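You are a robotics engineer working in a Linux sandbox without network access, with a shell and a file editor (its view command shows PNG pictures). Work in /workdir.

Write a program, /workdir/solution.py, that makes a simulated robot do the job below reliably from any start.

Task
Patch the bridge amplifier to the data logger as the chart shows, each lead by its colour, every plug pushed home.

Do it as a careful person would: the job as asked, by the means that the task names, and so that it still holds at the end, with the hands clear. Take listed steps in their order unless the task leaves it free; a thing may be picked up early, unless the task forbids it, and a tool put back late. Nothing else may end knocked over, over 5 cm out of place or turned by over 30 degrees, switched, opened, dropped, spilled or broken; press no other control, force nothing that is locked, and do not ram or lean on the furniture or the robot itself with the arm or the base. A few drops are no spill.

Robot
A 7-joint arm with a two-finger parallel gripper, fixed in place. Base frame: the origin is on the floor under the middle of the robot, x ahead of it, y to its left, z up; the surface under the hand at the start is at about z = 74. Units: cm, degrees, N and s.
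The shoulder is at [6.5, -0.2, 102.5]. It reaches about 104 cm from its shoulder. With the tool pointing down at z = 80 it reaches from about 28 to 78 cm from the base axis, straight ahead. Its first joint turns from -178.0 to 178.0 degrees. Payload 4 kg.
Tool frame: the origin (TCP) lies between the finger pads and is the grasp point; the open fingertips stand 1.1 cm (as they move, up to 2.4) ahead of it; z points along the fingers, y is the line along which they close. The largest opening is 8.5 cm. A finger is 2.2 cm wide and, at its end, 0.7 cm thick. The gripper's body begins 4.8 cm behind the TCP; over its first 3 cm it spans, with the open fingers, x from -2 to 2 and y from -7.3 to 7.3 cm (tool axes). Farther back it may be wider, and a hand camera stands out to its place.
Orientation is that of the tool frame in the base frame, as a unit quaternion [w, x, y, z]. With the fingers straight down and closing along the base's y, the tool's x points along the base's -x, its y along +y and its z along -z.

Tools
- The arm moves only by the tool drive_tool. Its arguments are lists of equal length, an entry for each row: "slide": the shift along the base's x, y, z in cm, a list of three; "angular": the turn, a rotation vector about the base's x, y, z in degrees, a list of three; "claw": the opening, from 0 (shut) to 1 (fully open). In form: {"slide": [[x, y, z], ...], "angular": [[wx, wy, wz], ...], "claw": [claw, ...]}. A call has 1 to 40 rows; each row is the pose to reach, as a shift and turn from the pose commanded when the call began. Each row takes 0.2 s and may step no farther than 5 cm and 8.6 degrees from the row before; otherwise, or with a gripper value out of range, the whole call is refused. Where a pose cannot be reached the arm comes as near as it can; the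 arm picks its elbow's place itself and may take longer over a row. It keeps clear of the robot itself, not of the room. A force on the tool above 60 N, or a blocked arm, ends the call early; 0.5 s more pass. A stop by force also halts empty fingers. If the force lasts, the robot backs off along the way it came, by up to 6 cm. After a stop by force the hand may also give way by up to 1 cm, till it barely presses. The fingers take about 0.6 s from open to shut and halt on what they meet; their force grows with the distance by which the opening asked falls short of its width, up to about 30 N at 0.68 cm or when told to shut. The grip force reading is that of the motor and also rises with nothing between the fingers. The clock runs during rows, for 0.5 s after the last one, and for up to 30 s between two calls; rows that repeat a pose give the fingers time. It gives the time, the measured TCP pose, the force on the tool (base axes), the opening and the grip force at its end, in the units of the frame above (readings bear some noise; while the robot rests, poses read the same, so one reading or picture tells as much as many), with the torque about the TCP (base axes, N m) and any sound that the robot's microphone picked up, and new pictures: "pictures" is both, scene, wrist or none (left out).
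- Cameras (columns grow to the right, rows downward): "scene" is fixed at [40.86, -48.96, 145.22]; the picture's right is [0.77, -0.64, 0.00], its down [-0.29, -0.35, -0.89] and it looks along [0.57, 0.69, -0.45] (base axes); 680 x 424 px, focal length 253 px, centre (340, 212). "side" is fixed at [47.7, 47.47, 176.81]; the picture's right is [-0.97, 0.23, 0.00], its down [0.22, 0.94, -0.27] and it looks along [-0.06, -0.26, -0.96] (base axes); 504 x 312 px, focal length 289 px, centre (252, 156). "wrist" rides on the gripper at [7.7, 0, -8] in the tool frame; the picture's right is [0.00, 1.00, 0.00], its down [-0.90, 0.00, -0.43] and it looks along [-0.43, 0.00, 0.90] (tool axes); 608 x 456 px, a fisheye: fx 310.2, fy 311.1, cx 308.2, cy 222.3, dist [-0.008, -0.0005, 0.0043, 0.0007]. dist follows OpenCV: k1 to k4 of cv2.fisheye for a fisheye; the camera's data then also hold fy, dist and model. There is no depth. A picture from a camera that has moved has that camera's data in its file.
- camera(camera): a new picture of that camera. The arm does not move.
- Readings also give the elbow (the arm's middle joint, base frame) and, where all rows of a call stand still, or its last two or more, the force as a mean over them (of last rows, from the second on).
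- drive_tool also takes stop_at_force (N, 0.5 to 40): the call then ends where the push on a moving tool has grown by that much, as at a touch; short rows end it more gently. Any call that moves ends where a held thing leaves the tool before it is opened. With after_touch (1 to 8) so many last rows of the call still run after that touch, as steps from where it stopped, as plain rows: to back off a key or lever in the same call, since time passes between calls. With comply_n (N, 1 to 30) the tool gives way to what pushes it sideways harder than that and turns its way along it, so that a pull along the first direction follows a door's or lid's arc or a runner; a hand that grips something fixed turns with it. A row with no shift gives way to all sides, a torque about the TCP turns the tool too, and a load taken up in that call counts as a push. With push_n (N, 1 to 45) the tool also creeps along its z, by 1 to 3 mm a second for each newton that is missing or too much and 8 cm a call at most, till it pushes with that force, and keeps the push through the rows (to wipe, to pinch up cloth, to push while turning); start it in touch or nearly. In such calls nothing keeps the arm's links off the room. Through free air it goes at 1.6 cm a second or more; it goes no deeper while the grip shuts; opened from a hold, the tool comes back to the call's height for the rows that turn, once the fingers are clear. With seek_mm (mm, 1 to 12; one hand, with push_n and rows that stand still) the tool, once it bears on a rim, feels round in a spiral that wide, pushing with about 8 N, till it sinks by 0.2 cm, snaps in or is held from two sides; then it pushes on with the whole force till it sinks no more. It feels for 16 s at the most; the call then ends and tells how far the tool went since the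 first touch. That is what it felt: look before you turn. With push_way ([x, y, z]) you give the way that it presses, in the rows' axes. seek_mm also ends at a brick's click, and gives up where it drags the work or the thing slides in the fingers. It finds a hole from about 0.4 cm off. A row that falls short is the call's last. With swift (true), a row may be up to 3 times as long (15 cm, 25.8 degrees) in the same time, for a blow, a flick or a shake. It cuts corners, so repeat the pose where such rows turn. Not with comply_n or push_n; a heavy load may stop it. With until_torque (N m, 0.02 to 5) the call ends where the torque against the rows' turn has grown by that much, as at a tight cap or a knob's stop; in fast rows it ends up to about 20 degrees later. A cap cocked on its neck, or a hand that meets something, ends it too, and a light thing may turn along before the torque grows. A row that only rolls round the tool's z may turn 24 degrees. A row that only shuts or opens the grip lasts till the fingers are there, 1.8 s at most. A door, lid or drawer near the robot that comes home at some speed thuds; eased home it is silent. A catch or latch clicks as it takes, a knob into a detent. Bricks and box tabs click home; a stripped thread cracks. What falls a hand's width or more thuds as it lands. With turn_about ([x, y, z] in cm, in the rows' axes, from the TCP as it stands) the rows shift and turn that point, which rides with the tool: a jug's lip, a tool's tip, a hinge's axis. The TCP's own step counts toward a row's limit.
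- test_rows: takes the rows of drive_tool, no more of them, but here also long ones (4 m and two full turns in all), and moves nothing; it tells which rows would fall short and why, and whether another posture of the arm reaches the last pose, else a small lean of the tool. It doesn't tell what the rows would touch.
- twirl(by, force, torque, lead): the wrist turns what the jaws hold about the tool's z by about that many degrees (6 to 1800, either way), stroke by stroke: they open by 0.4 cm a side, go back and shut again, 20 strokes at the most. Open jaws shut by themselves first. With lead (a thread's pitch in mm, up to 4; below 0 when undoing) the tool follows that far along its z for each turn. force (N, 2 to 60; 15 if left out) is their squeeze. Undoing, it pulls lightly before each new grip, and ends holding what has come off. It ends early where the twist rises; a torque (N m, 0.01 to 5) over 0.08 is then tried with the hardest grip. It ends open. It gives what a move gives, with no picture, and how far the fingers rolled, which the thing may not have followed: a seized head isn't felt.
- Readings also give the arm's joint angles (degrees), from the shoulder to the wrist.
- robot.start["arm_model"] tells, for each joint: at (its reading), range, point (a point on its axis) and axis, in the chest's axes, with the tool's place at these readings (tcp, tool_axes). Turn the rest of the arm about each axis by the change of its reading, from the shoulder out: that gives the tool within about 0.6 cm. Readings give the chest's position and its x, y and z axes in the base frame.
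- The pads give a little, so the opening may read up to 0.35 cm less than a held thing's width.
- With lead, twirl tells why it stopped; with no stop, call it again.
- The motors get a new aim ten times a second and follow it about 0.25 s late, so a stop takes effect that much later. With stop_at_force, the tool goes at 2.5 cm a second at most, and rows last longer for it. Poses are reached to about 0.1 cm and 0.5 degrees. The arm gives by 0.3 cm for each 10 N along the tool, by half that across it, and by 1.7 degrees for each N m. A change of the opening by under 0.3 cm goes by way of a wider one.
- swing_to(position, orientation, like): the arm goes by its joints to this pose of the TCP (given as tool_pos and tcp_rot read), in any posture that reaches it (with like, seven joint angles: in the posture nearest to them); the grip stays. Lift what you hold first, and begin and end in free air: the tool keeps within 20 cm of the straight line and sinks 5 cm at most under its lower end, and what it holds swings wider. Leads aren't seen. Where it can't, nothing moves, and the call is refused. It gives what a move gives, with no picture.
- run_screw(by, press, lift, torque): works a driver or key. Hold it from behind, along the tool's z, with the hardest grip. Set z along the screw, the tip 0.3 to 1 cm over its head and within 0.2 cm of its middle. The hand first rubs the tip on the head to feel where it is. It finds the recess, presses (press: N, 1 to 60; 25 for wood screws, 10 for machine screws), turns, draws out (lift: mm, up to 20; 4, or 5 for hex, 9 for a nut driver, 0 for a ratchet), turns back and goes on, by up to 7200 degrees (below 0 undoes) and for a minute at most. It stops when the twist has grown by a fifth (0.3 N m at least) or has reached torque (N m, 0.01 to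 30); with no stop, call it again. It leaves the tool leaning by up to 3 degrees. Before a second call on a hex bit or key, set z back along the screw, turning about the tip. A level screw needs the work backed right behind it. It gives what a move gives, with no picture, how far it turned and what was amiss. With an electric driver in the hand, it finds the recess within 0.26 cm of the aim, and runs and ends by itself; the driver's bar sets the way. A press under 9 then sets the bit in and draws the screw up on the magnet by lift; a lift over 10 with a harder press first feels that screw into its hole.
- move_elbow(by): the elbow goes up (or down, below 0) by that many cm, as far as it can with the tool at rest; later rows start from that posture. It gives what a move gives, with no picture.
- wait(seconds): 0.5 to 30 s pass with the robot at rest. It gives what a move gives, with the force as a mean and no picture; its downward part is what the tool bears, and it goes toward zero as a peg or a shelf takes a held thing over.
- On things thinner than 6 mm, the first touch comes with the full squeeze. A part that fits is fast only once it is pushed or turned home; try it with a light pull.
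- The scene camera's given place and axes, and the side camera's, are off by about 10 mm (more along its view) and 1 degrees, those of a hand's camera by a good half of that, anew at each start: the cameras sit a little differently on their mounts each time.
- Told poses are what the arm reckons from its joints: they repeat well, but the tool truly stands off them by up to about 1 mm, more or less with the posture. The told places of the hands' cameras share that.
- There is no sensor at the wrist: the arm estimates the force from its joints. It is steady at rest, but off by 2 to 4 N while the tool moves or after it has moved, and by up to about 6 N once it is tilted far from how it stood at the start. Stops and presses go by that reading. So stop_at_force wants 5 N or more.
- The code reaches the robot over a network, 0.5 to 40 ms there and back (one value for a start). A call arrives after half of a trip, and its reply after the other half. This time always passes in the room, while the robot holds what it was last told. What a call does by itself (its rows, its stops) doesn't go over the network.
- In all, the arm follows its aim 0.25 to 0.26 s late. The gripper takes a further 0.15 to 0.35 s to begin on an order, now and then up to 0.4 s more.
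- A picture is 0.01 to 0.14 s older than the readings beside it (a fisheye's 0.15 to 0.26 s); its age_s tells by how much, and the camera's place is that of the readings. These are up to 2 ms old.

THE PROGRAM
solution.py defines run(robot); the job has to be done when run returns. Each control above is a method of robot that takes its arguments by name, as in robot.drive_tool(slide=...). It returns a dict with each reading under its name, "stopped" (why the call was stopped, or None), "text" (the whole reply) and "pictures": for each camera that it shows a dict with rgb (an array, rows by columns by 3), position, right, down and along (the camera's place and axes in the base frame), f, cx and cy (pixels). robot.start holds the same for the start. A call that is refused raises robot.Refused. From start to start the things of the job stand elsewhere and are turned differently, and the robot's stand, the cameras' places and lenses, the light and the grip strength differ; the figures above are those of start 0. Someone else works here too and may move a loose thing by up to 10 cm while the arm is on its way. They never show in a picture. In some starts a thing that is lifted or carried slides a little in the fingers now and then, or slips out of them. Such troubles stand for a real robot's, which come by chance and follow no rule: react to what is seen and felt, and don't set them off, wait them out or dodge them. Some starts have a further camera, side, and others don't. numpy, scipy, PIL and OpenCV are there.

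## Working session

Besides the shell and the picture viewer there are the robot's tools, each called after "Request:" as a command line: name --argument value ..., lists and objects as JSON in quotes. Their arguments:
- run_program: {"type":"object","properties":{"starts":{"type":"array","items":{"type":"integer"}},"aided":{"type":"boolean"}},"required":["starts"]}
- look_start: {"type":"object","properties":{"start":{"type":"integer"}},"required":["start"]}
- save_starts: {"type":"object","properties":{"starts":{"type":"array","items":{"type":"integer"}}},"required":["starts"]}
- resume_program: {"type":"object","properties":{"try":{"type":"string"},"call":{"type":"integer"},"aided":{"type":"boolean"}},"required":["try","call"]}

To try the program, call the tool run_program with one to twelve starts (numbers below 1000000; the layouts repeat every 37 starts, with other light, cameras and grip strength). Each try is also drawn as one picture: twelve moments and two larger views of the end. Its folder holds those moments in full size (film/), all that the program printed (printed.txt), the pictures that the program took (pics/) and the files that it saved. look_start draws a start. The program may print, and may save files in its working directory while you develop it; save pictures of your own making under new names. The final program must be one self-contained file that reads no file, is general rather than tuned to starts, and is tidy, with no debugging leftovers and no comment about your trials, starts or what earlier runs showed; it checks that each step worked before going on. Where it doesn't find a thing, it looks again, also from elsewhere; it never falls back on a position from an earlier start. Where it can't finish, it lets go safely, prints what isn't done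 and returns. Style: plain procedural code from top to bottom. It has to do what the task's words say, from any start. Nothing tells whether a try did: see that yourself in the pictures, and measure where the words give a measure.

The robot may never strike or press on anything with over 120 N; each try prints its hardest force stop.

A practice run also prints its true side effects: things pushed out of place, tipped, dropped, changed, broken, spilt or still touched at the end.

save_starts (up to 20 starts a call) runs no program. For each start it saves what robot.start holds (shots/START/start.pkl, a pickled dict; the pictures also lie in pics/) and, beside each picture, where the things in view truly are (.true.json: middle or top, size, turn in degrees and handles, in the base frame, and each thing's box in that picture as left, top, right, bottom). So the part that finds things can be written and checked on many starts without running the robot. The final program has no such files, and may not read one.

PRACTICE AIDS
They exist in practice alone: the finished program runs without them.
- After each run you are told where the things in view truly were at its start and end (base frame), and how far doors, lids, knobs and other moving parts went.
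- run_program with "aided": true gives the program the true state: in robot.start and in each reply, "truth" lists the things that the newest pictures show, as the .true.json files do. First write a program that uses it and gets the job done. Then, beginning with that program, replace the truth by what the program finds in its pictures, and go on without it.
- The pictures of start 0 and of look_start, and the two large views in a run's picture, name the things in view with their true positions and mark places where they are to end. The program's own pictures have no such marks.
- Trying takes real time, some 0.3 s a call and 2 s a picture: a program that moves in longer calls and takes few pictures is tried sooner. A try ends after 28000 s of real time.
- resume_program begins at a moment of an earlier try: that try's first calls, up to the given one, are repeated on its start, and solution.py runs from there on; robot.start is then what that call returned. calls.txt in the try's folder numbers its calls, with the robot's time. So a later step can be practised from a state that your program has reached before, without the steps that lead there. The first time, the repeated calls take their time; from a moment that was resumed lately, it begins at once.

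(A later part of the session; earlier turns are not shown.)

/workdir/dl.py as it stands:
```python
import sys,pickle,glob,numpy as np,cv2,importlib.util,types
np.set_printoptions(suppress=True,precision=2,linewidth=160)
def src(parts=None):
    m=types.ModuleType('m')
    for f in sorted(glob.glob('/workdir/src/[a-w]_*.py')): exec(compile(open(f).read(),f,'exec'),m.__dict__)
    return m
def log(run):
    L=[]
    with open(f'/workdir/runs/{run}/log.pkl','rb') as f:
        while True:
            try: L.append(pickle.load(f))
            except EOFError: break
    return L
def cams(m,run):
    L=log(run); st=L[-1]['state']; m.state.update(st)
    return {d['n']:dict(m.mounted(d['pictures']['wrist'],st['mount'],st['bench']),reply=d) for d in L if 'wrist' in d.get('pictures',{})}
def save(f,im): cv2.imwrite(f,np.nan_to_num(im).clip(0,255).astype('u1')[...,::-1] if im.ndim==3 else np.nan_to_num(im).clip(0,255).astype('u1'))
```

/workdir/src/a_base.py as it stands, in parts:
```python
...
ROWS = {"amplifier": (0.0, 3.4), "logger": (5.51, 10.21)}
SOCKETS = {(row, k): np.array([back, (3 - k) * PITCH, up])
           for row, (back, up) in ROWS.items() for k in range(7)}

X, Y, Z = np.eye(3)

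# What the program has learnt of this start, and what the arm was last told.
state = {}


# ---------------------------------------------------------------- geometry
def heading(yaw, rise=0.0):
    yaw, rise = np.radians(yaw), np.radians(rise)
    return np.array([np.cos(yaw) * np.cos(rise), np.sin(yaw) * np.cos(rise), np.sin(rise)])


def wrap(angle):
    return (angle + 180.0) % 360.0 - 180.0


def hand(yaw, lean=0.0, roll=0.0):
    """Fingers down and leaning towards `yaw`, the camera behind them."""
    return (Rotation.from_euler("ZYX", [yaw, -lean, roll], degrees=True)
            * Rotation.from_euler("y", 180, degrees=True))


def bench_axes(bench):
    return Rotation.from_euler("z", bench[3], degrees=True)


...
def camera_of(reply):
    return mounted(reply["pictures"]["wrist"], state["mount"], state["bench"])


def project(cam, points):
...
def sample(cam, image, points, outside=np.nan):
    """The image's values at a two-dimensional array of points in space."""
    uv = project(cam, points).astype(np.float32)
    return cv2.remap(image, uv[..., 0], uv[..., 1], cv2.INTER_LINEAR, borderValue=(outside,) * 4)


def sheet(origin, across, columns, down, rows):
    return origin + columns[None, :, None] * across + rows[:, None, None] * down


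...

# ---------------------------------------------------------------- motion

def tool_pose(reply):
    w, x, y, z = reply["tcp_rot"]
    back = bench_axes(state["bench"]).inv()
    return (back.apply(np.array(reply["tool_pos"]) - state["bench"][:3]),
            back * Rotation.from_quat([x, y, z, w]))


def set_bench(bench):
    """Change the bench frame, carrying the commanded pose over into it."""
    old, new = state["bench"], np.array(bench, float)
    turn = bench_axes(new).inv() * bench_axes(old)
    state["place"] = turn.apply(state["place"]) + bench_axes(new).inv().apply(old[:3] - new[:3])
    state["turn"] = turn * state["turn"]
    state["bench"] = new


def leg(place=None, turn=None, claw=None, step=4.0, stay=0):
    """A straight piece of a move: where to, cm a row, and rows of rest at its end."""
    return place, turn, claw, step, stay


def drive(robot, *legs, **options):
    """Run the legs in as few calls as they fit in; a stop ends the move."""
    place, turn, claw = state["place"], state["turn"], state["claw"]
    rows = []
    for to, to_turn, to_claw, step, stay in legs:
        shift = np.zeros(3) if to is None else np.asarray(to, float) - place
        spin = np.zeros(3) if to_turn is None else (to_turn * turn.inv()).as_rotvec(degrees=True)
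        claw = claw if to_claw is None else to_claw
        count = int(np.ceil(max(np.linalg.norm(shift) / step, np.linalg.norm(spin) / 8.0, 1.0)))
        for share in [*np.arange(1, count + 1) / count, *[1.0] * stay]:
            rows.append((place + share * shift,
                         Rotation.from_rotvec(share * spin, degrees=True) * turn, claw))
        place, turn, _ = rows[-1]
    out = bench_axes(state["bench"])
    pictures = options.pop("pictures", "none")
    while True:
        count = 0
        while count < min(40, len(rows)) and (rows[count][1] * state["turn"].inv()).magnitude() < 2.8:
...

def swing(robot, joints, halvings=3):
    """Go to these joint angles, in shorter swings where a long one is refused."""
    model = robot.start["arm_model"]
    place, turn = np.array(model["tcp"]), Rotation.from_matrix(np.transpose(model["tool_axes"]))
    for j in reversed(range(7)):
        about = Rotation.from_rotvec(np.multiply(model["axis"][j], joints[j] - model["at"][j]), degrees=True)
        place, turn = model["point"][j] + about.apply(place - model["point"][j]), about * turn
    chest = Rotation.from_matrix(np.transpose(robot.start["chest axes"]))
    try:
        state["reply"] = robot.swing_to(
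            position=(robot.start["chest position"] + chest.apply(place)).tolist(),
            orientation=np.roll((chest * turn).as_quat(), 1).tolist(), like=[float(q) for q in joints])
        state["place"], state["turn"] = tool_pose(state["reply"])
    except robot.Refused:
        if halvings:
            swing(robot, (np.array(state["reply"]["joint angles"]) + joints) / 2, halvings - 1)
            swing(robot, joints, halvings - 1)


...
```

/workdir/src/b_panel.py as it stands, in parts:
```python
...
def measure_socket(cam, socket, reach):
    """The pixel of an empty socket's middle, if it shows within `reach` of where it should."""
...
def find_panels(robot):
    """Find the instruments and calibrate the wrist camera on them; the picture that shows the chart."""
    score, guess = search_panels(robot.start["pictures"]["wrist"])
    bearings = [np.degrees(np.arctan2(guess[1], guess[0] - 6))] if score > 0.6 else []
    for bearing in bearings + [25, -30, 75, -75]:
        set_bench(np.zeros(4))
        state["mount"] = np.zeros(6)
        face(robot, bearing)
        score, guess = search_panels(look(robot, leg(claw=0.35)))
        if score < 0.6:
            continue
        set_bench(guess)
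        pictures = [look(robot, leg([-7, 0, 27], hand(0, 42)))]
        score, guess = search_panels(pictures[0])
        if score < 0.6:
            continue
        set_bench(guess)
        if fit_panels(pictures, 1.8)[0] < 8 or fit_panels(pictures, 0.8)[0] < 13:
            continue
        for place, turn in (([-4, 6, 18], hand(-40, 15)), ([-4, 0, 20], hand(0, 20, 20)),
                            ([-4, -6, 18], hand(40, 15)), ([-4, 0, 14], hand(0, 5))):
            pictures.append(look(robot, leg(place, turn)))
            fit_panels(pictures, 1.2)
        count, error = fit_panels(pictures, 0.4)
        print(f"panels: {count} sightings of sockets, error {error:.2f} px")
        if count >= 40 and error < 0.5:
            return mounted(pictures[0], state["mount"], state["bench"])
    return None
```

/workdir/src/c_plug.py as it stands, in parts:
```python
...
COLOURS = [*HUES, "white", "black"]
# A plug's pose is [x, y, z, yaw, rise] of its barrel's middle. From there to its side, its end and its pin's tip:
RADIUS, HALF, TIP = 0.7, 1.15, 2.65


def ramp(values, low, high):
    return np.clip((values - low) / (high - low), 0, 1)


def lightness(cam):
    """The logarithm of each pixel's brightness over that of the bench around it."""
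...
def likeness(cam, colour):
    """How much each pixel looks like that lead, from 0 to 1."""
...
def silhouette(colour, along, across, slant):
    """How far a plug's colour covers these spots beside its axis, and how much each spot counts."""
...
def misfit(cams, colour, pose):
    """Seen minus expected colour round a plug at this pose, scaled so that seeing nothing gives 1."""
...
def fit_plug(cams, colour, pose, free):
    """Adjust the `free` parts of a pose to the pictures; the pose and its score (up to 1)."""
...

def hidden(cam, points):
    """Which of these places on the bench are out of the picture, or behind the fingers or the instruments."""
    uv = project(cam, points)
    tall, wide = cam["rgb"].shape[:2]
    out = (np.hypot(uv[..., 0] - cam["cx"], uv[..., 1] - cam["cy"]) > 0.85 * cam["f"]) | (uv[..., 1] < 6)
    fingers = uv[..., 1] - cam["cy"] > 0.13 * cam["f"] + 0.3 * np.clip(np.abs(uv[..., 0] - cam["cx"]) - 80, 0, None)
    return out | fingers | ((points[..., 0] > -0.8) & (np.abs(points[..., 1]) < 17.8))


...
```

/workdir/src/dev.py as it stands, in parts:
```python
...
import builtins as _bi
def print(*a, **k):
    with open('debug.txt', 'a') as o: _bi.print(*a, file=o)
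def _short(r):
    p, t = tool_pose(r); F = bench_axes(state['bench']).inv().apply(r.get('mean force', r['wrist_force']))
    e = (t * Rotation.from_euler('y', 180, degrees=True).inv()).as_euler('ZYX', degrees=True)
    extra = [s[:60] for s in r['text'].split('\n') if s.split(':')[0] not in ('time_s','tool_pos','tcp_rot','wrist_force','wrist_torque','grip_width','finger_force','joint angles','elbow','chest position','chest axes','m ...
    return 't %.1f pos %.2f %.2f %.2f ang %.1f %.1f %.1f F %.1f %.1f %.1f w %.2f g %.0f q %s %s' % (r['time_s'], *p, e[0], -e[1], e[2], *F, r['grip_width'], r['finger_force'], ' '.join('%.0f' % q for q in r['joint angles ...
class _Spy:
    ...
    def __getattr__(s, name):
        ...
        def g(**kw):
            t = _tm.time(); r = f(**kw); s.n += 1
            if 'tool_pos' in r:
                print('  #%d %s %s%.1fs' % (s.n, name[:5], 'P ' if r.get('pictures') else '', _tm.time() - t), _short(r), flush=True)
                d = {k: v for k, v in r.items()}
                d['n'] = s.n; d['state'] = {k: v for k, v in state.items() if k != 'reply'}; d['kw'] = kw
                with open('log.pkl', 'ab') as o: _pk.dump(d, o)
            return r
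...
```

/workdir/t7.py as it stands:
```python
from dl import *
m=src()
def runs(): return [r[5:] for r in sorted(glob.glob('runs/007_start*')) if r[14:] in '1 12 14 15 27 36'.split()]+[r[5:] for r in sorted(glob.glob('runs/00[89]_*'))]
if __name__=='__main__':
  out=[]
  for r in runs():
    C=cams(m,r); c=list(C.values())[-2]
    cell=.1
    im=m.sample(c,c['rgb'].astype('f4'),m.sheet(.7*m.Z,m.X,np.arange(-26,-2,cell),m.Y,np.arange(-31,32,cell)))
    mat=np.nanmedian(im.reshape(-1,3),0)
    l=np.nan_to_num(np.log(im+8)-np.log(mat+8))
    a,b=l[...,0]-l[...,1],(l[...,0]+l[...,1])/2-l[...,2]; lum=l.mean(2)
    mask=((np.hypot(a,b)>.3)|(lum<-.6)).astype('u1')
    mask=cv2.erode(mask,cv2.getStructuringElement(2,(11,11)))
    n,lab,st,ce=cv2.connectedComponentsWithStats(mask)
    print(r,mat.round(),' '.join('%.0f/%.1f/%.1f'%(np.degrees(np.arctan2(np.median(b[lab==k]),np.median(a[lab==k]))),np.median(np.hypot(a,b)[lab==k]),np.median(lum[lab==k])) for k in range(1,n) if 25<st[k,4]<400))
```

```bash
cd /workdir && mkdir -p old && cp -r src old/src1 && rm src/x_*.py && python - <<'E'
import re
s=open('src/a_base.py').read()
head=s[:s.index('# ---------------------------------------------------------------- motion')]
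head=head.replace('''X, Y, Z = np.eye(3)
''','''X, Y, Z = np.eye(3)

# The arm: its shoulder (base frame), the wrist's distance behind the TCP, and the fingertips' ahead of it.
SHOULDER, WRIST, FINGERTIP = np.array([6.0, 0.0, 102.5]), 31.0, 2.4
FULL_OPENING = 8.5
''')
head=head.replace('''def bench_axes(bench):''','''def lifted(place, height):
    return np.array([place[0], place[1], height])


def apart(a, b):
    return np.hypot(a[0] - b[0], a[1] - b[1])


def bench_axes(bench):''')
motion='''# ---------------------------------------------------------------- motion

def tool_pose(reply):
    """The tool's place and its yaw, lean and roll; the yaw is counted on from the last one told."""
    back, told = bench_axes(state["bench"]).inv(), state["angles"][0]
    turn = back * Rotation.from_quat(np.roll(reply["tcp_rot"], -1)) * hand(0).inv()
    yaw, dip, roll = turn.as_euler("ZYX", degrees=True)
    return back.apply(reply["tool_pos"] - state["bench"][:3]), np.array([told + wrap(yaw - told), -dip, roll])


def set_bench(bench):
    """Change the bench frame while the arm rests."""
    state.update(bench=np.array(bench, float), angles=np.zeros(3))
    state["place"], state["angles"] = tool_pose(state["reply"])


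def lean_for(*poses):
    """The least lean at which the arm reaches all of these (place, yaw), or else comes nearest."""
    shoulder = bench_axes(state["bench"]).inv().apply(SHOULDER - state["bench"][:3])

    def strain(lean):
        spans = [np.linalg.norm(place - WRIST * hand(yaw, lean).apply(Z) - shoulder) for place, yaw in poses]
        return max(0, 29 - min(spans), max(spans) - 69) + 0.01 * abs(lean)

    return min(range(-12, 25, 2), key=strain)


def leg(place=None, angles=None, opening=None, step=4.0, stay=0):
    """A straight piece of a move: where to, cm a row, and rows of rest at its end."""
    return place, angles, opening, step, stay


def drive(robot, *legs, pictures="none", **options):
    """Run the legs in as few calls as they fit in; a stop ends the move."""
    place, angles, opening = state["place"], state["angles"], state["opening"]
    rows = []
    for to, to_angles, to_opening, step, stay in legs:
        shift = np.zeros(3) if to is None else to - place
        spin = np.zeros(3) if to_angles is None else to_angles - angles
        opening = opening if to_opening is None else to_opening
        count = int(np.ceil(max(np.linalg.norm(shift) / step, np.linalg.norm(spin) / 7.0, 1.0)))
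        for share in [*np.arange(1, count + 1) / count, *[1.0] * stay]:
            rows.append((place + share * shift, angles + share * spin, opening))
        place, angles, _ = rows[-1]
    out = bench_axes(state["bench"])
    while True:
        count = 0
        while count < min(40, len(rows)) and np.linalg.norm(rows[count][1] - state["angles"]) < 150:
            count += 1
        part, rows = rows[:count], rows[count:]
        undo = hand(*state["angles"]).inv()
        reply = robot.drive_tool(
            slide=[out.apply(p - state["place"]).tolist() for p, _, _ in part],
            angular=[out.apply((hand(*a) * undo).as_rotvec(degrees=True)).tolist() for _, a, _ in part],
            claw=[float(o / FULL_OPENING) for _, _, o in part], pictures="none" if rows else pictures, **options)
        state["place"], state["angles"], state["opening"] = part[-1]
        state["reply"] = reply
        state["popped"] |= "pop" in str(reply.get("heard"))
        if "out of reach" in reply["text"]:
            reply["stopped"] = reply["stopped"] or "out of reach"
        if reply["stopped"]:
            state["place"], state["angles"] = tool_pose(reply)
        if reply["stopped"] or not rows:
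            return reply


def settle(robot, *legs, **options):
    """Move, let the arm come to rest in free air, and count on from where it truly is."""
    reply = drive(robot, *legs, leg(stay=2), **options)
    state["place"], state["angles"] = tool_pose(reply)
    return reply


def look(robot, *legs):
    """Move and take a wrist picture at rest."""
    reply = settle(robot, *legs, pictures="wrist")
    if "wrist" not in reply["pictures"] or reply["stopped"]:
        reply = settle(robot, pictures="wrist")
    return camera_of(reply)


'''
tail=s[s.index('def swing('):].replace('state["place"], state["turn"] = tool_pose(state["reply"])','state["place"], state["angles"] = tool_pose(state["reply"])')
open('src/a_base.py','w').write(head+motion+tail)
s=open('src/b_panel.py').read()
s=s.replace('leg(claw=0.35)','leg(opening=3.0)').replace('leg([-7, 0, 27], hand(0, 42))','leg([-7, 0, 27], [0, 42, 0])')
s=s.replace('''        for place, turn in (([-4, 6, 18], hand(-40, 15)), ([-4, 0, 20], hand(0, 20, 20)),
                            ([-4, -6, 18], hand(40, 15)), ([-4, 0, 14], hand(0, 5))):
            pictures.append(look(robot, leg(place, turn)))''','''        for place, angles in (([-4, 6, 18], [-40, 15, 0]), ([-4, 0, 20], [0, 20, 20]),
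                              ([-4, -6, 18], [40, 15, 0]), ([-4, 0, 14], [0, 5, 0])):
            pictures.append(look(robot, leg(place, angles)))''')
open('src/b_panel.py','w').write(s)

s=open('src/c_plug.py').read()
s=s.replace('''RADIUS, HALF, TIP = 0.7, 1.15, 2.65
''','''RADIUS, HALF, TIP = 0.7, 1.15, 2.65
# How far the barrel's middle stands from the panel when the plug is home.
HOME = 2.7
''')
a=s.index('def hidden(')
s=s[:a]+'''def hidden(cam, points, level=RADIUS):
    """Which points are out of the picture, behind the fingers, or seen against the instruments."""
    uv = project(cam, points)
    out = (np.hypot(uv[..., 0] - cam["cx"], uv[..., 1] - cam["cy"]) > 0.85 * cam["f"]) | (uv[..., 1] < 6)
    fingers = uv[..., 1] - cam["cy"] > 0.13 * cam["f"] + 0.3 * np.clip(np.abs(uv[..., 0] - cam["cx"]) - 80, 0, None)
    behind = on_level(cam, points, level)
    return out | fingers | ((behind[..., 0] > (-0.8 if level < 3 else 4.5)) & (np.abs(behind[..., 1]) < 17.8))


def on_level(cam, points, level):
    """Where the lines of sight through these points are at that height."""
    rays = points - cam["place"]
    return cam["place"] + rays * (level - cam["place"][2]) / rays[..., 2:]


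def seat(socket):
    """The pose of a plug that is home in this socket."""
    return np.r_[SOCKETS[socket] - HOME * X, 0.0, 0.0]


def plan_view(level):
    """A grid of points over the bench at that height."""
    return sheet(level * Z, X, np.arange(-36, 16, CELL), Y, np.arange(-46, 46, CELL))


def spot_plugs(cam, colour, level):
    """The loose plugs of that colour in a picture, taken to lie at that height, as (score, pose)."""
    points = plan_view(level)
    like = sample(cam, likeness(cam, colour), points, 0.0)
    y, x = np.mgrid[-28:29, -28:29] * CELL
    fits = []
    for yaw in range(0, 360, 12):
        c, s, _ = heading(yaw)
        cover, weight = silhouette(colour, c * x + s * y, c * y - s * x, 0.0)
        fits.append(cv2.filter2D(like, -1, weight ** 2 * (2 * cover - 1) / np.sum((weight * cover) ** 2)))
    best, yaws = np.max(fits, 0) * ~hidden(cam, points, level), 12 * np.argmax(fits, 0)
    seated = [on_level(cam, seat(socket)[:3], level) for socket, held in state["filled"].items() if held == colour]
    found = []
    for _ in range(6):
        i, j = np.unravel_index(best.argmax(), best.shape)
        if best[i, j] < 0.35:
            break
        cv2.circle(best, (int(j), int(i)), 8, 0, -1)
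        pose, score = fit_plug([cam], colour, np.r_[points[i, j], yaws[i, j], 0], [0, 1, 3])
        if score > 0.5 and all(apart(pose, other) > 1.0 for other in seated + [p for _, p in found]):
            found.append((score, pose))
    return found


def place_plug(cams, cam, colour, pose):
    """Find the height and the direction of a plug that `cam` shows from all the pictures; score and pose."""
    cams = [c for c in cams if not hidden(c, pose[None, None, :3], pose[2])] or [cam]
    if len(cams) > 1:
        poses = [np.r_[on_level(cam, pose[:3], level), pose[3:]] for level in np.arange(RADIUS, 12, 0.4)]
        pose = min(poses, key=lambda p: np.sum(misfit(cams, colour, p) ** 2))
    fits = [fit_plug(cams, colour, pose + [0, 0, 0, turn, 0], [0, 1, 2, 3, 4] if len(cams) > 1 else [0, 1, 3])
            for turn in (0, 180)]
    pose, score = max(fits, key=lambda fit: fit[1])
    raw = pose.copy()  #dev
    if pose[2] < RADIUS + 0.25 and abs(pose[4]) < 8:
        pose, score = fit_plug(cams, colour, pose * [1, 1, 0, 1, 0] + [0, 0, RADIUS, 0, 0], [0, 1, 3])
    state["raw"][tuple(pose[:2])] = raw  #dev
    return score, np.r_[pose[:3], wrap(pose[3]), pose[4]]


def loose_plugs(cams, colour, level=RADIUS):
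    """The plugs of that colour that are in no socket, the surest first."""
    found = [place_plug(cams, cam, colour, pose) for cam in cams for _, pose in spot_plugs(cam, colour, level)]
    poses = [seat(socket) for socket, held in state["filled"].items() if held == colour]
    seated = len(poses)
    for score, pose in sorted(found, key=lambda pair: -pair[0]):
        if score > 0.55 and all(np.linalg.norm((pose - other)[:3] * [1, 1, 0.6]) > 1.1 for other in poses):
            poses.append(pose)
            if len(poses) <= 3: print("    seen", colour, round(score, 2), pose.round(2), state["raw"][tuple(pose[:2])][[2, 4]].round(2))  #dev
    return poses[seated:2]
'''
s=s.replace('''HOME = 2.7
''','''HOME = 2.7
CELL = 0.15
''')
open('src/c_plug.py','w').write(s)
E
cat > src/d_room.py <<'E'


# ---------------------------------------------------------------- room for the hand

# The hand's outline at these heights over the fingertips: its reach beyond the opening, and fore and aft.
HAND_HEIGHTS = [0.0, 1.0, 3.6, 4.3, 7.0, 9.5, 11.0]
HAND_WIDTHS = [0.7, 1.2, 1.5, 3.3, 4.6, 5.4, 5.4]
HAND_DEPTHS = [1.1, 1.1, 1.1, 2.0, 2.0, 2.2, 3.9]


def colour_maps(cams, colours):
    """For each colour, where on the bench the nearest picture shows that lead."""
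    points = plan_view(0.3)
    nearest = np.argmin([np.linalg.norm(points - cam["place"], axis=2) + 1e3 * hidden(cam, points) for cam in cams], 0)
    return {colour: np.choose(nearest, [sample(cam, likeness(cam, colour), points, 0.0) * ~hidden(cam, points) for cam in cams])
            for colour in colours}


def covering(maps, colour):
    """How clearly another lead lies across this one, from 0 to 1: a gap in it that the other's colour fills."""
    own = maps[colour]
    others = np.max([0 * own] + [like for other, like in maps.items() if other != colour], 0)
    bridged = 0 * own
    for yaw in range(0, 180, 10):
        for near in (0.6, 1.1):
            probe = np.zeros((31, 31), np.uint8)
            for reach in (-near - 1.0, -near - 0.5, -near, near, near + 0.5, near + 1.0):
                probe[tuple(15 + np.round(heading(yaw)[:2] * reach / CELL).astype(int))] = 1
            bridged = np.maximum(bridged, cv2.erode(own, probe, borderValue=0))
    return ramp(np.minimum(bridged - own, others).max(), 0.25, 0.55)


def clear_spot(cams, colour, twins, wish):
    """A place near `wish`, in front of the patched leads, where a plug can lie clear of all cables."""
    points = plan_view(0.3)
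    clutter = np.max(list(colour_maps(cams, set(COLOURS) - {colour}).values()), 0) > 0.5
    for twin in twins:
        offset = points - twin[:3]
        along = offset @ heading(twin[3])
        clutter |= (np.abs(offset @ heading(twin[3] + 90)) < RADIUS) & (along > -9) & (along < TIP)
    room = cv2.distanceTransform(np.uint8(~clutter), cv2.DIST_L2, 5) * CELL
    room = cv2.erode(room, np.ones((1, int(5 / CELL)), np.uint8))
    cost = np.linalg.norm((points - lifted(wish, 0.3)) * [1.5, 1, 1], axis=2) - 7 * np.minimum(room, 2.4)
    cost += 100 * ((points[..., 0] < -21) | (points[..., 0] > APRON[0] - 2) | (np.abs(points[..., 1]) > 29))
    for socket, held in state["filled"].items():
        if held == colour:
            cost += 100 * (np.linalg.norm(points - seat(socket)[:3], axis=2) > SPAN)
    return points.reshape(-1, 3)[cost.argmin()]


def cables_near(cams, colour, pose):
    """Points round a plug that other plugs and cables fill, one for each 0.25 cm cube."""
    span = np.arange(-8, 8, 0.25)
    flat = sheet(lifted(pose, 0), heading(pose[3]), span, heading(pose[3] + 90), span).reshape(-1, 3)
    points = flat + np.arange(0.2, 13, 0.25)[:, None, None] * Z
    blind = np.array([hidden(cam, points) for cam in cams])
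    seen = np.array([[sample(cam, likeness(cam, c), points, 0.0) for cam in cams] for c in COLOURS]) * ~blind > 0.5
    filled = (seen.sum(1) >= 2) & (seen.any(0) | blind).all(0)
    along, across, up = np.moveaxis((points - pose[:3]) @ np.transpose([heading(pose[3]), heading(pose[3] + 90), Z]), 2, 0)
    itself = (np.abs(across) < np.interp(along, [-5.5, -2.4, -1.9], [0.8, 0.6, 0.95])) & (along < TIP + 0.5)
    for c in {colour, "white", "black"}:
        filled[COLOURS.index(c)] &= ~(itself & (up < 2.6) & (along > (-6 if c == colour else -2)))
    return points[filled.any(0)]


def in_the_way(cables, place, angles, opening):
    """How much cable (cubic cm) the hand meets on its way down; what it only brushes aside counts less."""
    back, across, ahead = hand(*angles).inv().apply(cables - place).T
    height = FINGERTIP - ahead
    inside = (height > -0.3) & (np.abs(back) < np.interp(height, HAND_HEIGHTS, HAND_DEPTHS) + 0.1)
    beyond = np.abs(across) - opening / 2
    trodden = inside & (beyond < 0.8) & (np.abs(back) < 1.3)
    brushed = inside & (beyond < np.interp(height, HAND_HEIGHTS, HAND_WIDTHS))
    return (trodden.sum() + 0.15 * brushed.sum()) * 0.25 ** 3


def collides(place, angles, opening):
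    """Whether the hand or its camera, coming down to this pose, meets an instrument or a seated plug."""
    points = [[side * depth, across * (opening / 2 + width), FINGERTIP - height]
              for height, width, depth in zip(HAND_HEIGHTS, HAND_WIDTHS, HAND_DEPTHS)
              for side in (-1, 0, 1) for across in np.linspace(-1, 1, 13)]
    points += [[back, across, -6.0] for back in (4, 6, 8, 10) for across in (-2, -1, 0, 1, 2)]
    x, y, z = (place + hand(*angles).apply(points)).T
    boxes = [(back, 30, 0, 17, up + 3.4) for back, up in ROWS.values()]
    boxes += [(at[0] - HOME - 2.0, at[0], at[1], RADIUS, at[2] + RADIUS) for at in map(SOCKETS.get, state["filled"])]
    return any(np.any((x > front - 0.25) & (x < rear) & (np.abs(y - middle) < half + 0.25) & (z < top + 0.25))
               for front, rear, middle, half, top in boxes)
E
cat > src/e_hand.py <<'E'


# ---------------------------------------------------------------- handling plugs

# Heights of the TCP: over a gripped plug's axis, to carry a plug over the patched leads, and to look.
GRIP_HEIGHT, CARRY, HIGH = 1.9, 16.5, 19.0
# Patched leads stand in loops over the apron: x beyond the first figure, y within the second.
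APRON = (-13.0, 18.0)
# The farthest that the two plugs of a lead are taken apart.
SPAN = 25.0

# Ways to take a plug: where along it the fingers come down and how far open, where they slide to and shut,
# and what that costs. The last ones take the cable behind it, which serves to drag it clear.
GRIPS = [(-0.2, 2.8, -0.2, 0.0), (-0.2, 2.1, -0.2, 0.03), (0.4, 2.1, 0.4, 0.08), (-0.8, 2.1, -0.8, 0.1),
         (-1.6, 2.1, -0.2, 0.15), (1.5, 2.1, -0.2, 0.15), (-2.8, 1.2, -0.2, 0.25), (2.8, 1.0, -0.2, 0.25),
         (-4.0, 1.5, -0.2, 0.35), (4.2, 0.0, -0.2, 0.35), (-3.4, 2.1, -3.4, 2.5), (-4.8, 2.8, -4.8, 3.0)]


def rise(robot):
    """Draw the hand straight up out of the cables."""
    if state["place"][2] < HIGH - 1:
        drive(robot, leg(state["place"] + 2 * Z, step=1.0), leg(lifted(state["place"], max(HIGH, state["place"][2] + 2)), step=2.5))


def view(robot, x, y, height):
    """A picture with the camera about over (x, y)."""
    rise(robot)
    place = np.array([x + 7.7, y, height])
    lean = lean_for((place, 0))
    return look(robot, leg(place + 8 * np.sin(np.radians(lean)) * X, [0, lean, 0], 2.8))


def survey(robot):
    """Two pictures of the whole mat."""
    side = 1 if state["place"][1] > 0 else -1
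    return [view(robot, -17, y, 26) for y in (14 * side, -14 * side)]


def locate(robot, colour, pose):
    """Look at a plug from three sides; the pictures and its pose, which is None if it has gone."""
    x, side = min(pose[0] - 2, -9), 1 if state["place"][1] > pose[1] else -1
    cams = [view(robot, x + dx, pose[1] + dy, HIGH) for dx, dy in ((0, 9 * side), (-7, 0), (0, -9 * side))]
    near = [p for p in loose_plugs(cams, colour, pose[2]) if apart(p, pose) < 4]
    return cams, min(near, key=lambda p: apart(p, pose), default=None)


def choose_grip(cams, colour, pose, goal):
    """The way to take a plug that meets the fewest cables, avoiding ways that failed on it before."""
    cables = cables_near(cams, colour, pose)
    failed = [way for p, way in state["failed"] if np.linalg.norm(p[:3] - pose[:3]) < 1.5]
    middle = state["angles"][0] - state["reply"]["joint angles"][6]
    choices = []
    for skew, skew_cost in ((0, 0), (-12, 0.1), (12, 0.1), (-24, 0.3), (24, 0.3), (180, 2.0)):
        yaw = middle + wrap(pose[3] + skew - middle)
        lean = lean_for((pose[:3] + GRIP_HEIGHT * Z, yaw), (lifted(goal, CARRY), 0))
        angles = np.array([yaw, lean, 0])
        for first, opening, last, cost in GRIPS:
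            entry, place = (pose[:3] + along * heading(pose[3]) - GRIP_HEIGHT * hand(*angles).apply(Z) for along in (first, last))
            wide = max(opening, 2.1)
            if abs(yaw - middle) > 155 or collides(entry, angles, wide) or collides(place, angles, wide):
                continue
            cost += skew_cost + in_the_way(cables, entry, angles, opening) + 0.25 * in_the_way(cables, place, angles, wide)
            cost += sum(0.8 * (abs(first - f) < 1.1) + 0.3 * (skew == s) for f, s in failed)
            choices.append(dict(cost=cost, way=(first, skew), entry=entry, place=place, angles=angles, opening=opening,
                                behind=-last, fit=abs(last) < 1 and skew != 180 and abs(pose[4]) < 8))
    print("    grips", len(cables), [(c["way"], c["opening"], round(c["cost"], 2)) for c in sorted(choices, key=lambda c: c["cost"])[:3]])  #dev
    return min(choices, key=lambda choice: choice["cost"], default=None)


def holding():
    return state["reply"]["grip_width"] > 0.15


def let_go(robot):
    drive(robot, leg(opening=2.1, stay=2))
    rise(robot)


def take(robot, grip):
    """Come down, slide to the plug and shut; whether something is held."""
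    entry, place = grip["entry"], grip["place"]
    if settle(robot, leg(lifted(entry, max(CARRY, entry[2] + 5)), grip["angles"], grip["opening"]))["stopped"]:
        return False
    if not drive(robot, leg(entry + 2.5 * Z, grip["angles"], step=1.5))["stopped"]:
        drive(robot, leg(entry, step=0.6, stay=1), stop_at_force=10)
    if state["place"][2] > entry[2] + 0.3:
        return False
    if apart(entry, place) > 0.1:
        drive(robot, leg(opening=2.1, stay=2), leg(place, step=0.6, stay=1))
    drive(robot, leg(opening=0.0, stay=3))
    if not holding():
        drive(robot, leg(opening=2.1, stay=2))
    return state["opening"] == 0


def held_axis(grip):
    """The middle of the held plug and its direction, if it sits in the fingers as it was taken."""
    turn = hand(*state["angles"])
    axis = (turn * hand(0, grip["angles"][1]).inv()).apply(X)
    return state["place"] + GRIP_HEIGHT * turn.apply(Z) + grip["behind"] * axis, axis


def held_well(cam, colour, grip):
    """Whether the fingers hold just this lead's barrel, with its cable towards the camera."""
    middle, axis = held_axis(grip)
    strip = sheet(middle, np.cross(Z, axis), np.arange(-0.3, 0.31, 0.1), axis, np.arange(-3.0, 0.6, 0.1))
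    cover = np.mean(sample(cam, likeness(cam, colour), strip, 0.0).max(1) > 0.4)
    print("    held", round(cover, 2), state["reply"]["grip_width"])  #dev
    return grip["fit"] and cover > 0.85 and abs(state["reply"]["grip_width"] - 2 * RADIUS) < 0.08


def carry(robot, colour, to, yaw=0.0):
    """Take the held plug up, round the front of the patched leads and over `to`; whether it is still held."""
    start, lean, front = state["place"], state["angles"][1], APRON[0] - 3
    height, y = CARRY, start[1]
    for socket, held in state["filled"].items():
        if held == colour:
            anchor = seat(socket)
            height = min(CARRY, anchor[2] + GRIP_HEIGHT + np.sqrt(max(SPAN ** 2 - apart(anchor, start) ** 2, 4)))
            y = np.clip(y, anchor[1] - 15, anchor[1] + 15)
    stops = [(lifted(start, max(height, start[2] + 1)), state["angles"]), ([front, y, CARRY], state["angles"]),
             ([front, to[1], CARRY], [yaw, lean, 0]), (lifted(to, CARRY), [yaw, lean, 0])]
    for attempt in range(2):
        if not drive(robot, *[leg(place, angles, step=2.0) for place, angles in stops])["stopped"] or not holding():
            break
        stops = [(lifted(state["place"], CARRY), state["angles"]), stops[-1]]
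    return holding() and apart(state["place"], to) < 1


def lay_down(robot, colour, grip, spot):
    """Put the held plug down at a spot on the mat, pointing at the instruments as far as the grip allows."""
    yaw = state["angles"][0] if grip["way"][1] == 180 else 0.0
    if grip["way"][1] == 180:
        yaw = 90 * np.sign(yaw)
    spot = lifted(spot - grip["behind"] * X, RADIUS + GRIP_HEIGHT)
    if state["filled"] or state["place"][2] > 5:
        carry(robot, colour, spot, yaw)
    else:
        drive(robot, leg(state["place"] + 2.5 * Z, step=1.0), leg(spot + 2.5 * Z, [yaw, state["angles"][1], 0], step=1.5))
    if holding() and apart(state["place"], spot) < 1:
        drive(robot, leg(spot + 2.5 * Z, step=2.0))
        drive(robot, leg(spot + 0.1 * Z, step=0.6), stop_at_force=8)
    let_go(robot)


def plug_in(robot, colour, grip, socket):
    """Carry the held plug to its socket and push it home; whether it snapped in."""
    angles = np.array([0, grip["angles"][1], 0])
    touch = SOCKETS[socket] - (TIP + grip["behind"]) * X - GRIP_HEIGHT * hand(*angles).apply(Z)
    ready = touch - 1.2 * X
    above = state["filled"].get(("logger", socket[1])) if socket[0] == "amplifier" else None
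    aside = 2.3 * Y * np.sign(state["chart"][above][0][1] - socket[1]) if above else 0 * Y
    if not carry(robot, colour, ready + aside):
        return False
    cam = look(robot, leg(ready + aside + 2 * Z, angles, step=1.5), leg(ready + 2 * Z, step=1.0), leg(ready, step=1.0))
    if not held_well(cam, colour, grip) or np.linalg.norm(state["place"] - ready) > 0.5:
        return False
    for left, up in ((0, 0.05), (0, 0.3), (0, -0.2), (0, 0.55), (0, -0.45), (0.3, 0.05), (-0.3, 0.05)):
        aim = touch + left * Y + up * Z
        settle(robot, leg(aim - 0.6 * X, angles, step=1.0))
        reply = drive(robot, leg(aim - 0.3 * X), leg(aim + 2.0 * X, step=0.3), stop_at_force=17)
        print("    push", socket, left, up, "depth %.2f" % (state["place"] - touch)[0], reply.get("heard"))  #dev
        if "snap" in str(reply.get("heard")):
            return True
        settle(robot, leg(aim - 0.8 * X, step=0.7))
        if not holding():
            break
    return False


def move_plug(robot, colour, pose, cams, twins, socket=None, wish=None):
    """Put a loose plug into a socket, or lay it near `wish`; one that can't go in is laid where it is easier to take."""
    close, seen = locate(robot, colour, pose)
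    if seen is None:
        return False
    spot = clear_spot(cams, colour, twins, [APRON[0] - 4, seen[1]] if wish is None else wish)
    grip = choose_grip(close, colour, seen, SOCKETS[socket] - 3 * X if socket else spot)
    if grip is None:
        return False
    state["failed"].append((seen, grip["way"]))
    if not take(robot, grip):
        rise(robot)
        return False
    if socket and held_well(look(robot, leg(state["place"] + 1.5 * Z, step=0.7)), colour, grip):
        if plug_in(robot, colour, grip, socket):
            state["filled"][socket] = colour
            let_go(robot)
            return True
    if holding():
        lay_down(robot, colour, grip, spot)
    else:
        let_go(robot)
    return socket is None
E
cat > src/f_job.py <<'E'


# ---------------------------------------------------------------- the job

def balance_white(cams):
    """Take the grey mat as the pictures' white."""
    mat = sheet(0 * Z, X, np.arange(-20, -3, 0.5), Y, np.arange(-25, 25, 0.5))
    white = np.nanmedian([sample(cam, cam["rgb"].astype(np.float32), mat) for cam in cams], (0, 1, 2))
    state["white"] = np.float32(white / white.mean())


def empty_sockets(colour):
    return [socket for socket in state["chart"][colour] if socket not in state["filled"]]


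def inspect(robot):
    """Look at the panels from several sides and strike off the sockets that have lost their plugs."""
    state["popped"] = False
    rise(robot)
    cams = [look(robot, leg([-6, y, 20], [0, 20, 0], FULL_OPENING)) for y in (-12, -4, 4, 12)]
    for socket, colour in list(state["filled"].items()):
        fits = [fit_plug([cam], colour, seat(socket), [0]) for cam in cams]
        pose, score = max(fits, key=lambda fit: fit[1])
        empty = sum(measure_socket(cam, socket, 0.3) is not None for cam in cams)
        print("    socket", socket, colour, empty, [(round(s, 2), round(p[0] - seat(socket)[0], 2)) for p, s in fits])  #dev
        if empty:
            del state["filled"][socket]


def search(robot, colour):
    """Look for a lead's loose plugs from further places and at further heights."""
    for y in (0, 24, -24):
        cams = [view(robot, x, y + dy, 23) for x, dy in ((-12, 7), (-24, 0), (-12, -7))]
        for level in (RADIUS, 4.0, 7.5):
            found = loose_plugs(cams, colour, level)
            if found:
                return found
    return []


def clear_apron(robot):
    """Draw back the plugs over which the patched leads would come to stand."""
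    tries = dict.fromkeys(COLOURS, 0)
    while True:
        cams = survey(robot)
        maps = colour_maps(cams, COLOURS)
        plugs = {colour: loose_plugs(cams, colour) for colour in COLOURS}
        inside = [(covering(maps, colour) - 0.01 * pose[0], colour, pose) for colour in COLOURS for pose in plugs[colour]
                  if pose[0] > APRON[0] and abs(pose[1]) < APRON[1] and tries[colour] < 3]
        if not inside:
            return
        _, colour, pose = min(inside, key=lambda entry: entry[0])
        tries[colour] += 1
        print("clear", colour, pose.round(1))  #dev
        move_plug(robot, colour, pose, cams, [p for p in plugs[colour] if p is not pose])


def next_lead(cams, setbacks):
    """A lead that is half done; else one that lies on top and won't hang in front of an empty socket."""
    todo = [colour for colour in COLOURS if empty_sockets(colour)]
    maps = colour_maps(cams, todo)

    def cost(colour):
        column = state["chart"][colour][1][1]
        overhang = ("amplifier", column) not in state["filled"]
        return (setbacks[colour] + 4 * len(empty_sockets(colour)) + 2 * covering(maps, colour)
                + overhang * (0.6 + 0.02 * column if column in (0, 6) else 1.0))

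    print("    order", {c: round(cost(c), 1) for c in todo})  #dev
    return min(todo, key=cost)


def patch(robot):
    """Plug in lead after lead, the amplifier's end first, until a look at the panels finds all in place."""
    setbacks, spread = dict.fromkeys(COLOURS, 0), set()
    for _ in range(45):
        if state["popped"] or len(state["filled"]) == len(SOCKETS):
            inspect(robot)
        if len(state["filled"]) == len(SOCKETS):
            return
        cams = survey(robot)
        colour = next_lead(cams, setbacks)
        socket = empty_sockets(colour)[0]
        at = SOCKETS[socket]
        plugs = sorted(loose_plugs(cams, colour) or search(robot, colour), key=lambda pose: abs(pose[1] - at[1]))
        print("job", colour, socket, [p.round(1) for p in plugs])  #dev
        if not plugs:
            setbacks[colour] += 3
            state["popped"] = True
        elif len(plugs) == 2 and colour not in spread and abs(plugs[1][1] - at[1]) < 12 and abs(plugs[1][1]) < APRON[1]:
            spread.add(colour)
            move_plug(robot, colour, plugs[1], cams, plugs[:1], wish=[APRON[0] - 4, at[1] + 16 * np.sign(plugs[1][1] - plugs[0][1])])
        else:
            if setbacks[colour] % 3 == 2:
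                plugs.reverse()
            if not move_plug(robot, colour, plugs[0], cams, plugs[1:], socket):
                setbacks[colour] += 1


def run(robot):
    state.update(reply=robot.start, mount=np.zeros(6), opening=FULL_OPENING, filled={}, failed=[], popped=False)
    state["raw"] = {}  #dev
    set_bench(np.zeros(4))
    if find_panels(robot) is None:
        print("not done: the amplifier and the logger were not found")
        return
    look(robot, leg([-2, 0, 38], [0, 40, 0], FULL_OPENING))
    look(robot, leg([-2, 8, 34], [0, 45, 0], FULL_OPENING))
    state["chart"] = {c: (("amplifier", a), ("logger", b)) for c, (a, b) in {"red": (0, 2), "green": (1, 0), "blue": (2, 4), "yellow": (3, 1), "white": (4, 6), "orange": (5, 3), "black": (6, 5)}.items()}
    balance_white(survey(robot))
    clear_apron(robot)
    patch(robot)
    rise(robot)
    look(robot, leg([-12, 0, 24], [0, 25, 0], FULL_OPENING))
    missing = [f"{colour} in {row} socket {k + 1}" for colour in COLOURS for row, k in empty_sockets(colour)]
    print("not done: " + ", ".join(missing) if missing else "all seven leads are patched")
E
python - <<'E'
s=open('/workdir/src/dev.py').read()
s=s.replace("""    e = (t * Rotation.from_euler('y', 180, degrees=True).inv()).as_euler('ZYX', degrees=True)\n""","    e = t * [1, -1, 1]\n")
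s=s.replace("if k != 'reply'}; d['kw']","if k not in ('reply', 'raw')}; d['state']['filled'] = dict(state['filled']); d['kw']")
s=s.replace("def print(*a, **k):\n","np.set_printoptions(suppress=True, legacy='1.25', linewidth=200)\ndef print(*a, **k):\n    if str(a[0]).startswith(('not done', 'all seven')): _bi.print(*a)\n")
open('/workdir/src/dev.py','w').write(s)
E
cat > build.sh <<'E'
#!/bin/sh
cd /workdir
if [ "$1" = final ]; then cat src/[a-w]_*.py | grep -v '#dev$' > solution.py; else cat src/[a-w]_*.py src/dev.py > solution.py; fi
python -m pyflakes solution.py 2>/dev/null; python -c "import ast;ast.parse(open('solution.py').read())"; wc -l solution.py
E
chmod +x build.sh; ./build.sh; python -c "import pyflakes" 
```

```text
896 solution.pyTraceback (most recent call last):
  File "<string>", line 1, in <module>
    import pyflakes
ModuleNotFoundError: No module named 'pyflakes'
```

```bash
cd /workdir && cat > t18.py <<'E'
from t7 import *
import time
m.print=lambda *a,**k:None
for r in runs():
    C=cams(m,r); L=list(C.values())[-3:]
    m.state.update(filled={},raw={},failed=[],angles=np.zeros(3),reply=L[-1]['reply'])
    m.balance_white(L); t=time.time()
    maps=m.colour_maps(L,m.COLOURS)
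    cov={c:round(float(m.covering(maps,c)),1) for c in m.COLOURS}
    P={c:m.loose_plugs(L,c) for c in m.COLOURS}
    print(r,{c:v for c,v in cov.items() if v>0},''.join(str(len(P[c])) for c in m.COLOURS),'raised',[(c,p[[2,4]].round(1).tolist()) for c in P for p in P[c] if p[2]!=.7],'%.1f'%(time.time()-t))
    s=''
    for c in m.COLOURS:
        for p in P[c]:
            g=m.choose_grip(L,c,p,np.array([-3,0,0]))
            s+=' %s%s/%d:%.1f'%(c[:3],g['way'][0] if g['way'][0]!=-.2 else '',g['way'][1],g['cost']) if g and g['cost']>.1 else ' .' if g else ' NONE'
    print('    ',s, m.clear_spot(L,'yellow',P['yellow'][1:],[-17,P['yellow'][0][1]]).round(1))
E
python t18.py 2>&1 | cut -c1-330
```

```text
007_start1 {'red': 1.0, 'orange': 0.3, 'green': 1.0, 'blue': 1.0, 'white': 1.0, 'black': 1.0} 2222222 raised [('white', [1.0, 0.9]), ('black', [6.2, 2.0])] 31.0
      . . ora2.8/0:1.6 ora2.8/0:1.6 yel4.2/0:0.5 yel4.2/0:1.3 gre2.8/0:0.6 gre-0.8/0:0.7 blu-2.8/0:0.9 blu4.2/12:2.4 whi-2.8/0:0.4 . bla4.2/12:1.8 bla/0:0.3 [-17.    0.6   0.3]
007_start12 {'red': 1.0, 'blue': 0.7, 'white': 1.0, 'black': 1.0} 2222222 raised [('black', [0.0, -11.9]), ('black', [-0.1, -12.5])] 25.1
      red-2.8/0:0.5 red-4.0/0:1.1 ora2.8/0:0.5 ora2.8/0:0.6 yel0.4/0:0.2 yel1.5/0:0.4 gre2.8/-12:1.4 gre1.5/-12:0.4 blu1.5/0:0.5 blu0.4/0:0.4 whi-2.8/0:0.7 whi-2.8/12:1.8 bla2.8/0:0.7 bla1.5/0:1.1 [-17.    2.9   0.3]
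007_start14 {'red': 1.0, 'orange': 0.4, 'yellow': 0.2, 'green': 0.4, 'blue': 1.0, 'white': 1.0, 'black': 1.0} 2222222 raised [] 18.1
      . . ora2.8/0:0.4 ora2.8/0:0.7 . yel1.5/0:0.2 gre2.8/0:0.6 gre4.2/0:0.6 blu-2.8/-12:1.0 blu4.2/12:1.8 . whi-3.4/12:4.3 bla4.2/0:1.9 bla-4.0/0:1.1 [-18.    2.    0.3]
007_start15 {'orange': 0.1, 'yellow': 1.0, 'green': 1.0, 'blue': 0.4, 'white': 1.0, 'black': 1.0} 2222222 raised [('black', [0.1, -9.3])] 19.1
      red2.8/0:1.4 red4.2/12:0.7 ora4.2/0:1.0 ora4.2/0:1.2 yel4.2/0:0.8 yel4.2/0:0.5 gre4.2/0:0.9 gre0.4/0:0.2 blu-2.8/0:0.9 blu-4.0/0:1.3 whi1.5/0:0.3 . bla2.8/0:0.5 bla-0.8/0:0.6 [-17.    2.3   0.3]
007_start27 {'orange': 1.0, 'yellow': 1.0, 'blue': 0.4, 'white': 1.0, 'black': 1.0} 2222222 raised [('black', [-0.0, -10.5])] 18.1
      red4.2/-12:1.0 red0.4/0:1.4 ora4.2/0:0.9 ora4.2/0:0.9 . . gre2.8/0:0.5 gre2.8/0:0.5 blu-3.4/12:4.3 . whi-2.8/0:0.7 whi4.2/-12:1.4 bla2.8/0:1.3 bla2.8/-12:0.9 [-17.   -2.2   0.3]
007_start36 {'red': 0.3, 'orange': 1.0, 'blue': 0.5, 'white': 1.0, 'black': 1.0} 2222222 raised [] 18.9
      red2.8/0:0.6 red2.8/0:1.0 ora4.2/0:1.3 ora4.2/-12:2.1 yel-4.0/0:2.2 yel/12:0.6 gre2.8/0:2.0 gre-4.0/0:1.6 . blu2.8/0:0.7 whi0.4/-24:0.8 whi1.5/0:0.3 bla4.2/0:1.4 bla-4.0/0:0.8 [-17.   -1.9   0.3]
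008_start16 {'red': 0.2, 'yellow': 0.9, 'green': 0.4, 'blue': 0.2, 'white': 1.0, 'black': 1.0} 2222222 raised [('white', [1.1, 6.0]), ('black', [5.4, 25.3])] 19.2
      red1.5/0:0.8 red1.5/0:0.4 ora2.8/0:0.7 ora4.2/0:0.9 yel-4.0/0:1.4 yel2.8/0:1.1 gre-4.0/0:0.8 gre-4.0/0:0.7 blu-4.0/12:1.8 blu4.2/12:1.4 whi2.8/0:1.6 whi2.8/0:0.6 bla1.5/0:0.3 . [-17.   -2.2   0.3]
008_start18 {'red': 1.0, 'orange': 1.0, 'yellow': 1.0, 'blue': 0.8, 'white': 1.0, 'black': 1.0} 2222222 raised [('black', [-0.0, -8.5])] 18.0
      red0.4/12:1.0 red1.5/0:0.9 ora-2.8/0:1.7 ora4.2/0:1.0 yel1.5/0:0.4 yel0.4/0:0.3 gre2.8/0:0.6 gre4.2/0:0.7 . NONE . . bla4.2/0:1.0 bla4.2/0:0.5 [-18.3   1.5   0.3]
008_start2 {'red': 1.0, 'orange': 0.5, 'yellow': 0.6, 'green': 0.3, 'white': 1.0, 'black': 1.0} 2222222 raised [('white', [1.0, 1.5]), ('black', [0.1, -8.9]), ('black', [0.0, -10.2])] 22.5
      . red1.5/0:0.4 ora-4.0/-12:2.2 ora-0.8/-24:1.1 yel-4.8/0:6.6 yel-4.0/-24:4.0 gre-4.0/0:1.2 gre0.4/0:1.4 . . whi0.4/0:0.2 whi0.4/0:0.3 bla1.5/12:3.6 bla2.8/0:1.0 [-17.3  -1.6   0.3]
008_start28 {'red': 1.0, 'orange': 1.0, 'yellow': 0.6, 'green': 0.1, 'blue': 0.6, 'white': 1.0, 'black': 1.0} 2222222 raised [] 22.8
      red-2.8/-12:3.6 red2.8/12:2.4 ora-4.0/-12:2.7 ora2.8/-24:2.7 . . gre4.2/0:0.7 gre2.8/-12:0.9 blu1.5/-12:2.8 blu2.8/-12:0.8 whi-4.0/0:0.9 whi/0:0.3 bla-0.8/0:0.2 bla-0.8/0:0.1 [-17.    2.6   0.3]
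008_start29 {'red': 0.1, 'blue': 1.0, 'white': 1.0, 'black': 0.9} 2222222 raised [('red', [1.0, 2.5]), ('red', [1.1, 4.5]), ('black', [-0.1, -12.2])] 26.0
      red4.2/0:4.2 red2.8/0:0.6 ora-4.0/0:0.9 ora2.8/0:0.6 yel2.8/12:1.0 yel0.4/0:0.1 gre-4.0/0:2.0 gre4.2/0:1.4 blu-2.8/-12:1.9 blu4.2/0:2.6 . . bla2.8/-12:1.3 bla2.8/0:0.9 [-17.   -2.5   0.3]
008_start31 {'red': 0.7, 'orange': 0.8, 'green': 0.4, 'white': 1.0, 'black': 1.0} 2222222 raised [('white', [1.0, -0.3])] 18.2
      red-2.8/0:0.5 red-4.0/12:1.5 ora-4.8/0:5.1 ora-3.4/0:5.4 yel2.8/0:0.9 yel-4.0/-12:2.8 gre-4.0/0:0.7 gre2.8/0:1.7 blu-1.6/0:0.4 blu/0:0.1 whi-2.8/12:0.8 whi-0.8/-12:0.5 bla2.8/0:0.9 bla2.8/0:0.5 [-17.    2.7   0.3]
009_start18 {'orange': 1.0, 'yellow': 1.0, 'blue': 1.0, 'white': 1.0, 'black': 1.0} 2222122 raised [] 19.2
      red4.2/-12:1.5 red-4.0/0:1.1 ora-2.8/0:1.7 ora4.2/0:1.0 yel1.5/0:0.4 yel2.8/0:0.5 gre/-12:0.4 gre4.2/12:0.9 . . . . . [-17.    1.1   0.3]
009_start25 {'yellow': 0.3, 'green': 0.6, 'blue': 0.1, 'white': 1.0, 'black': 1.0} 2222222 raised [] 23.1
      red4.2/0:1.0 red4.2/0:1.5 ora2.8/0:1.0 ora2.8/0:0.7 yel-4.0/0:0.8 yel-4.0/0:1.1 gre/-12:0.8 gre-4.0/12:2.7 blu-2.8/12:1.4 blu1.5/12:0.7 . . bla-1.6/0:0.3 . [-17.   -2.8   0.3]
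009_start28 {'red': 0.5, 'orange': 1.0, 'blue': 0.8, 'white': 1.0, 'black': 1.0} 2222122 raised [('black', [0.6, 8.0]), ('black', [0.4, 11.9])] 18.1
      red4.2/-12:1.4 red4.2/12:1.9 ora2.8/-12:0.8 ora2.8/0:0.7 yel1.5/0:0.3 yel0.4/0:0.4 gre2.8/0:1.3 gre2.8/0:0.5 blu/0:0.2 . . bla-0.8/0:0.1 bla-1.6/0:0.3 [-17.    2.6   0.3]
009_start29 {'red': 1.0, 'blue': 1.0, 'white': 1.0, 'black': 1.0} 2222222 raised [('black', [0.1, -10.1])] 26.3
      red4.2/0:0.5 red1.5/0:0.3 ora2.8/0:0.5 ora4.2/0:1.2 yel0.4/0:0.2 yel2.8/0:0.4 gre4.2/0:1.0 gre4.2/0:1.5 blu-2.8/-12:3.2 blu4.2/-12:1.7 . . bla2.8/-12:1.3 bla-2.8/0:0.7 [-17.    1.7   0.3]
009_start32 {'blue': 0.8, 'white': 1.0, 'black': 1.0} 2222222 raised [] 20.9
      red2.8/0:0.5 red1.5/-12:0.7 ora2.8/0:0.7 ora2.8/0:0.8 yel2.8/12:0.7 yel1.5/0:0.2 gre4.2/0:1.0 gre4.2/0:1.5 blu-2.8/0:1.0 blu4.2/0:1.6 . . . bla-4.0/12:0.9 [-17.   -2.4   0.3]
009_start34 {'red': 0.4, 'orange': 1.0, 'yellow': 1.0, 'blue': 0.7, 'white': 1.0, 'black': 1.0} 2222222 raised [('black', [0.0, -9.2])] 27.5
      red1.5/0:0.6 red1.5/0:0.4 ora4.2/0:2.7 ora4.2/0:1.8 yel4.2/-12:1.0 yel4.2/-12:1.0 gre4.2/0:0.8 gre4.2/0:1.2 blu-2.8/0:1.1 . . . . bla-4.8/0:3.2 [-17.   -1.5   0.3]
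009_start35 {'red': 1.0, 'orange': 1.0, 'green': 0.1, 'blue': 1.0, 'white': 1.0, 'black': 1.0} 2222222 raised [] 24.1
      red-2.8/-24:2.1 red4.2/-12:2.8 ora2.8/0:1.3 ora-2.8/0:2.4 yel4.2/0:0.8 yel4.2/12:0.6 gre-4.0/0:0.7 gre2.8/0:1.3 blu1.5/12:0.7 blu1.5/0:1.0 . . bla-2.8/0:0.6 . [-17.   -1.3   0.3]
009_start5 {'red': 1.0, 'orange': 1.0, 'yellow': 0.7, 'green': 0.5, 'blue': 0.2, 'white': 1.0, 'black': 1.0} 2222222 raised [('black', [-0.2, -13.0]), ('black', [0.0, -9.2])] 18.5
      red-4.0/0:1.6 red2.8/0:0.6 ora-2.8/-12:1.1 ora4.2/0:0.9 yel2.8/0:0.7 yel4.2/0:1.1 gre4.2/0:1.3 gre-2.8/0:0.5 blu-1.6/0:0.6 . . . bla2.8/12:1.2 bla-2.8/0:0.5 [-17.    3.5   0.3]
```

```bash
cd /workdir && cat > t19.py <<'E'
from t7 import *
m.print=lambda *a,**k:None
out=[]
for r in sys.argv[1:]:
    C=cams(m,r); L=list(C.values())[-3:]
    m.state.update(filled={},raw={},failed=[],angles=np.zeros(3),reply=L[-1]['reply'])
    m.balance_white(L); c=L[2]
    im=c['rgb'].astype('f4'); im*=110/np.median(im[:200])
    row=[im,np.dstack([m.likeness(c,'white'),m.likeness(c,'black'),np.max([m.likeness(c,k) for k in m.HUES],0)])*255,np.dstack([128+m.lightness(c)*100]*3)]
    out.append(np.hstack([a[:290][::-1,::-1] for a in row]))
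save('v/a.png',np.vstack(out))
E
python t19.py 007_start36 008_start2 008_start28 009_start29
```

```text
(no output)
```

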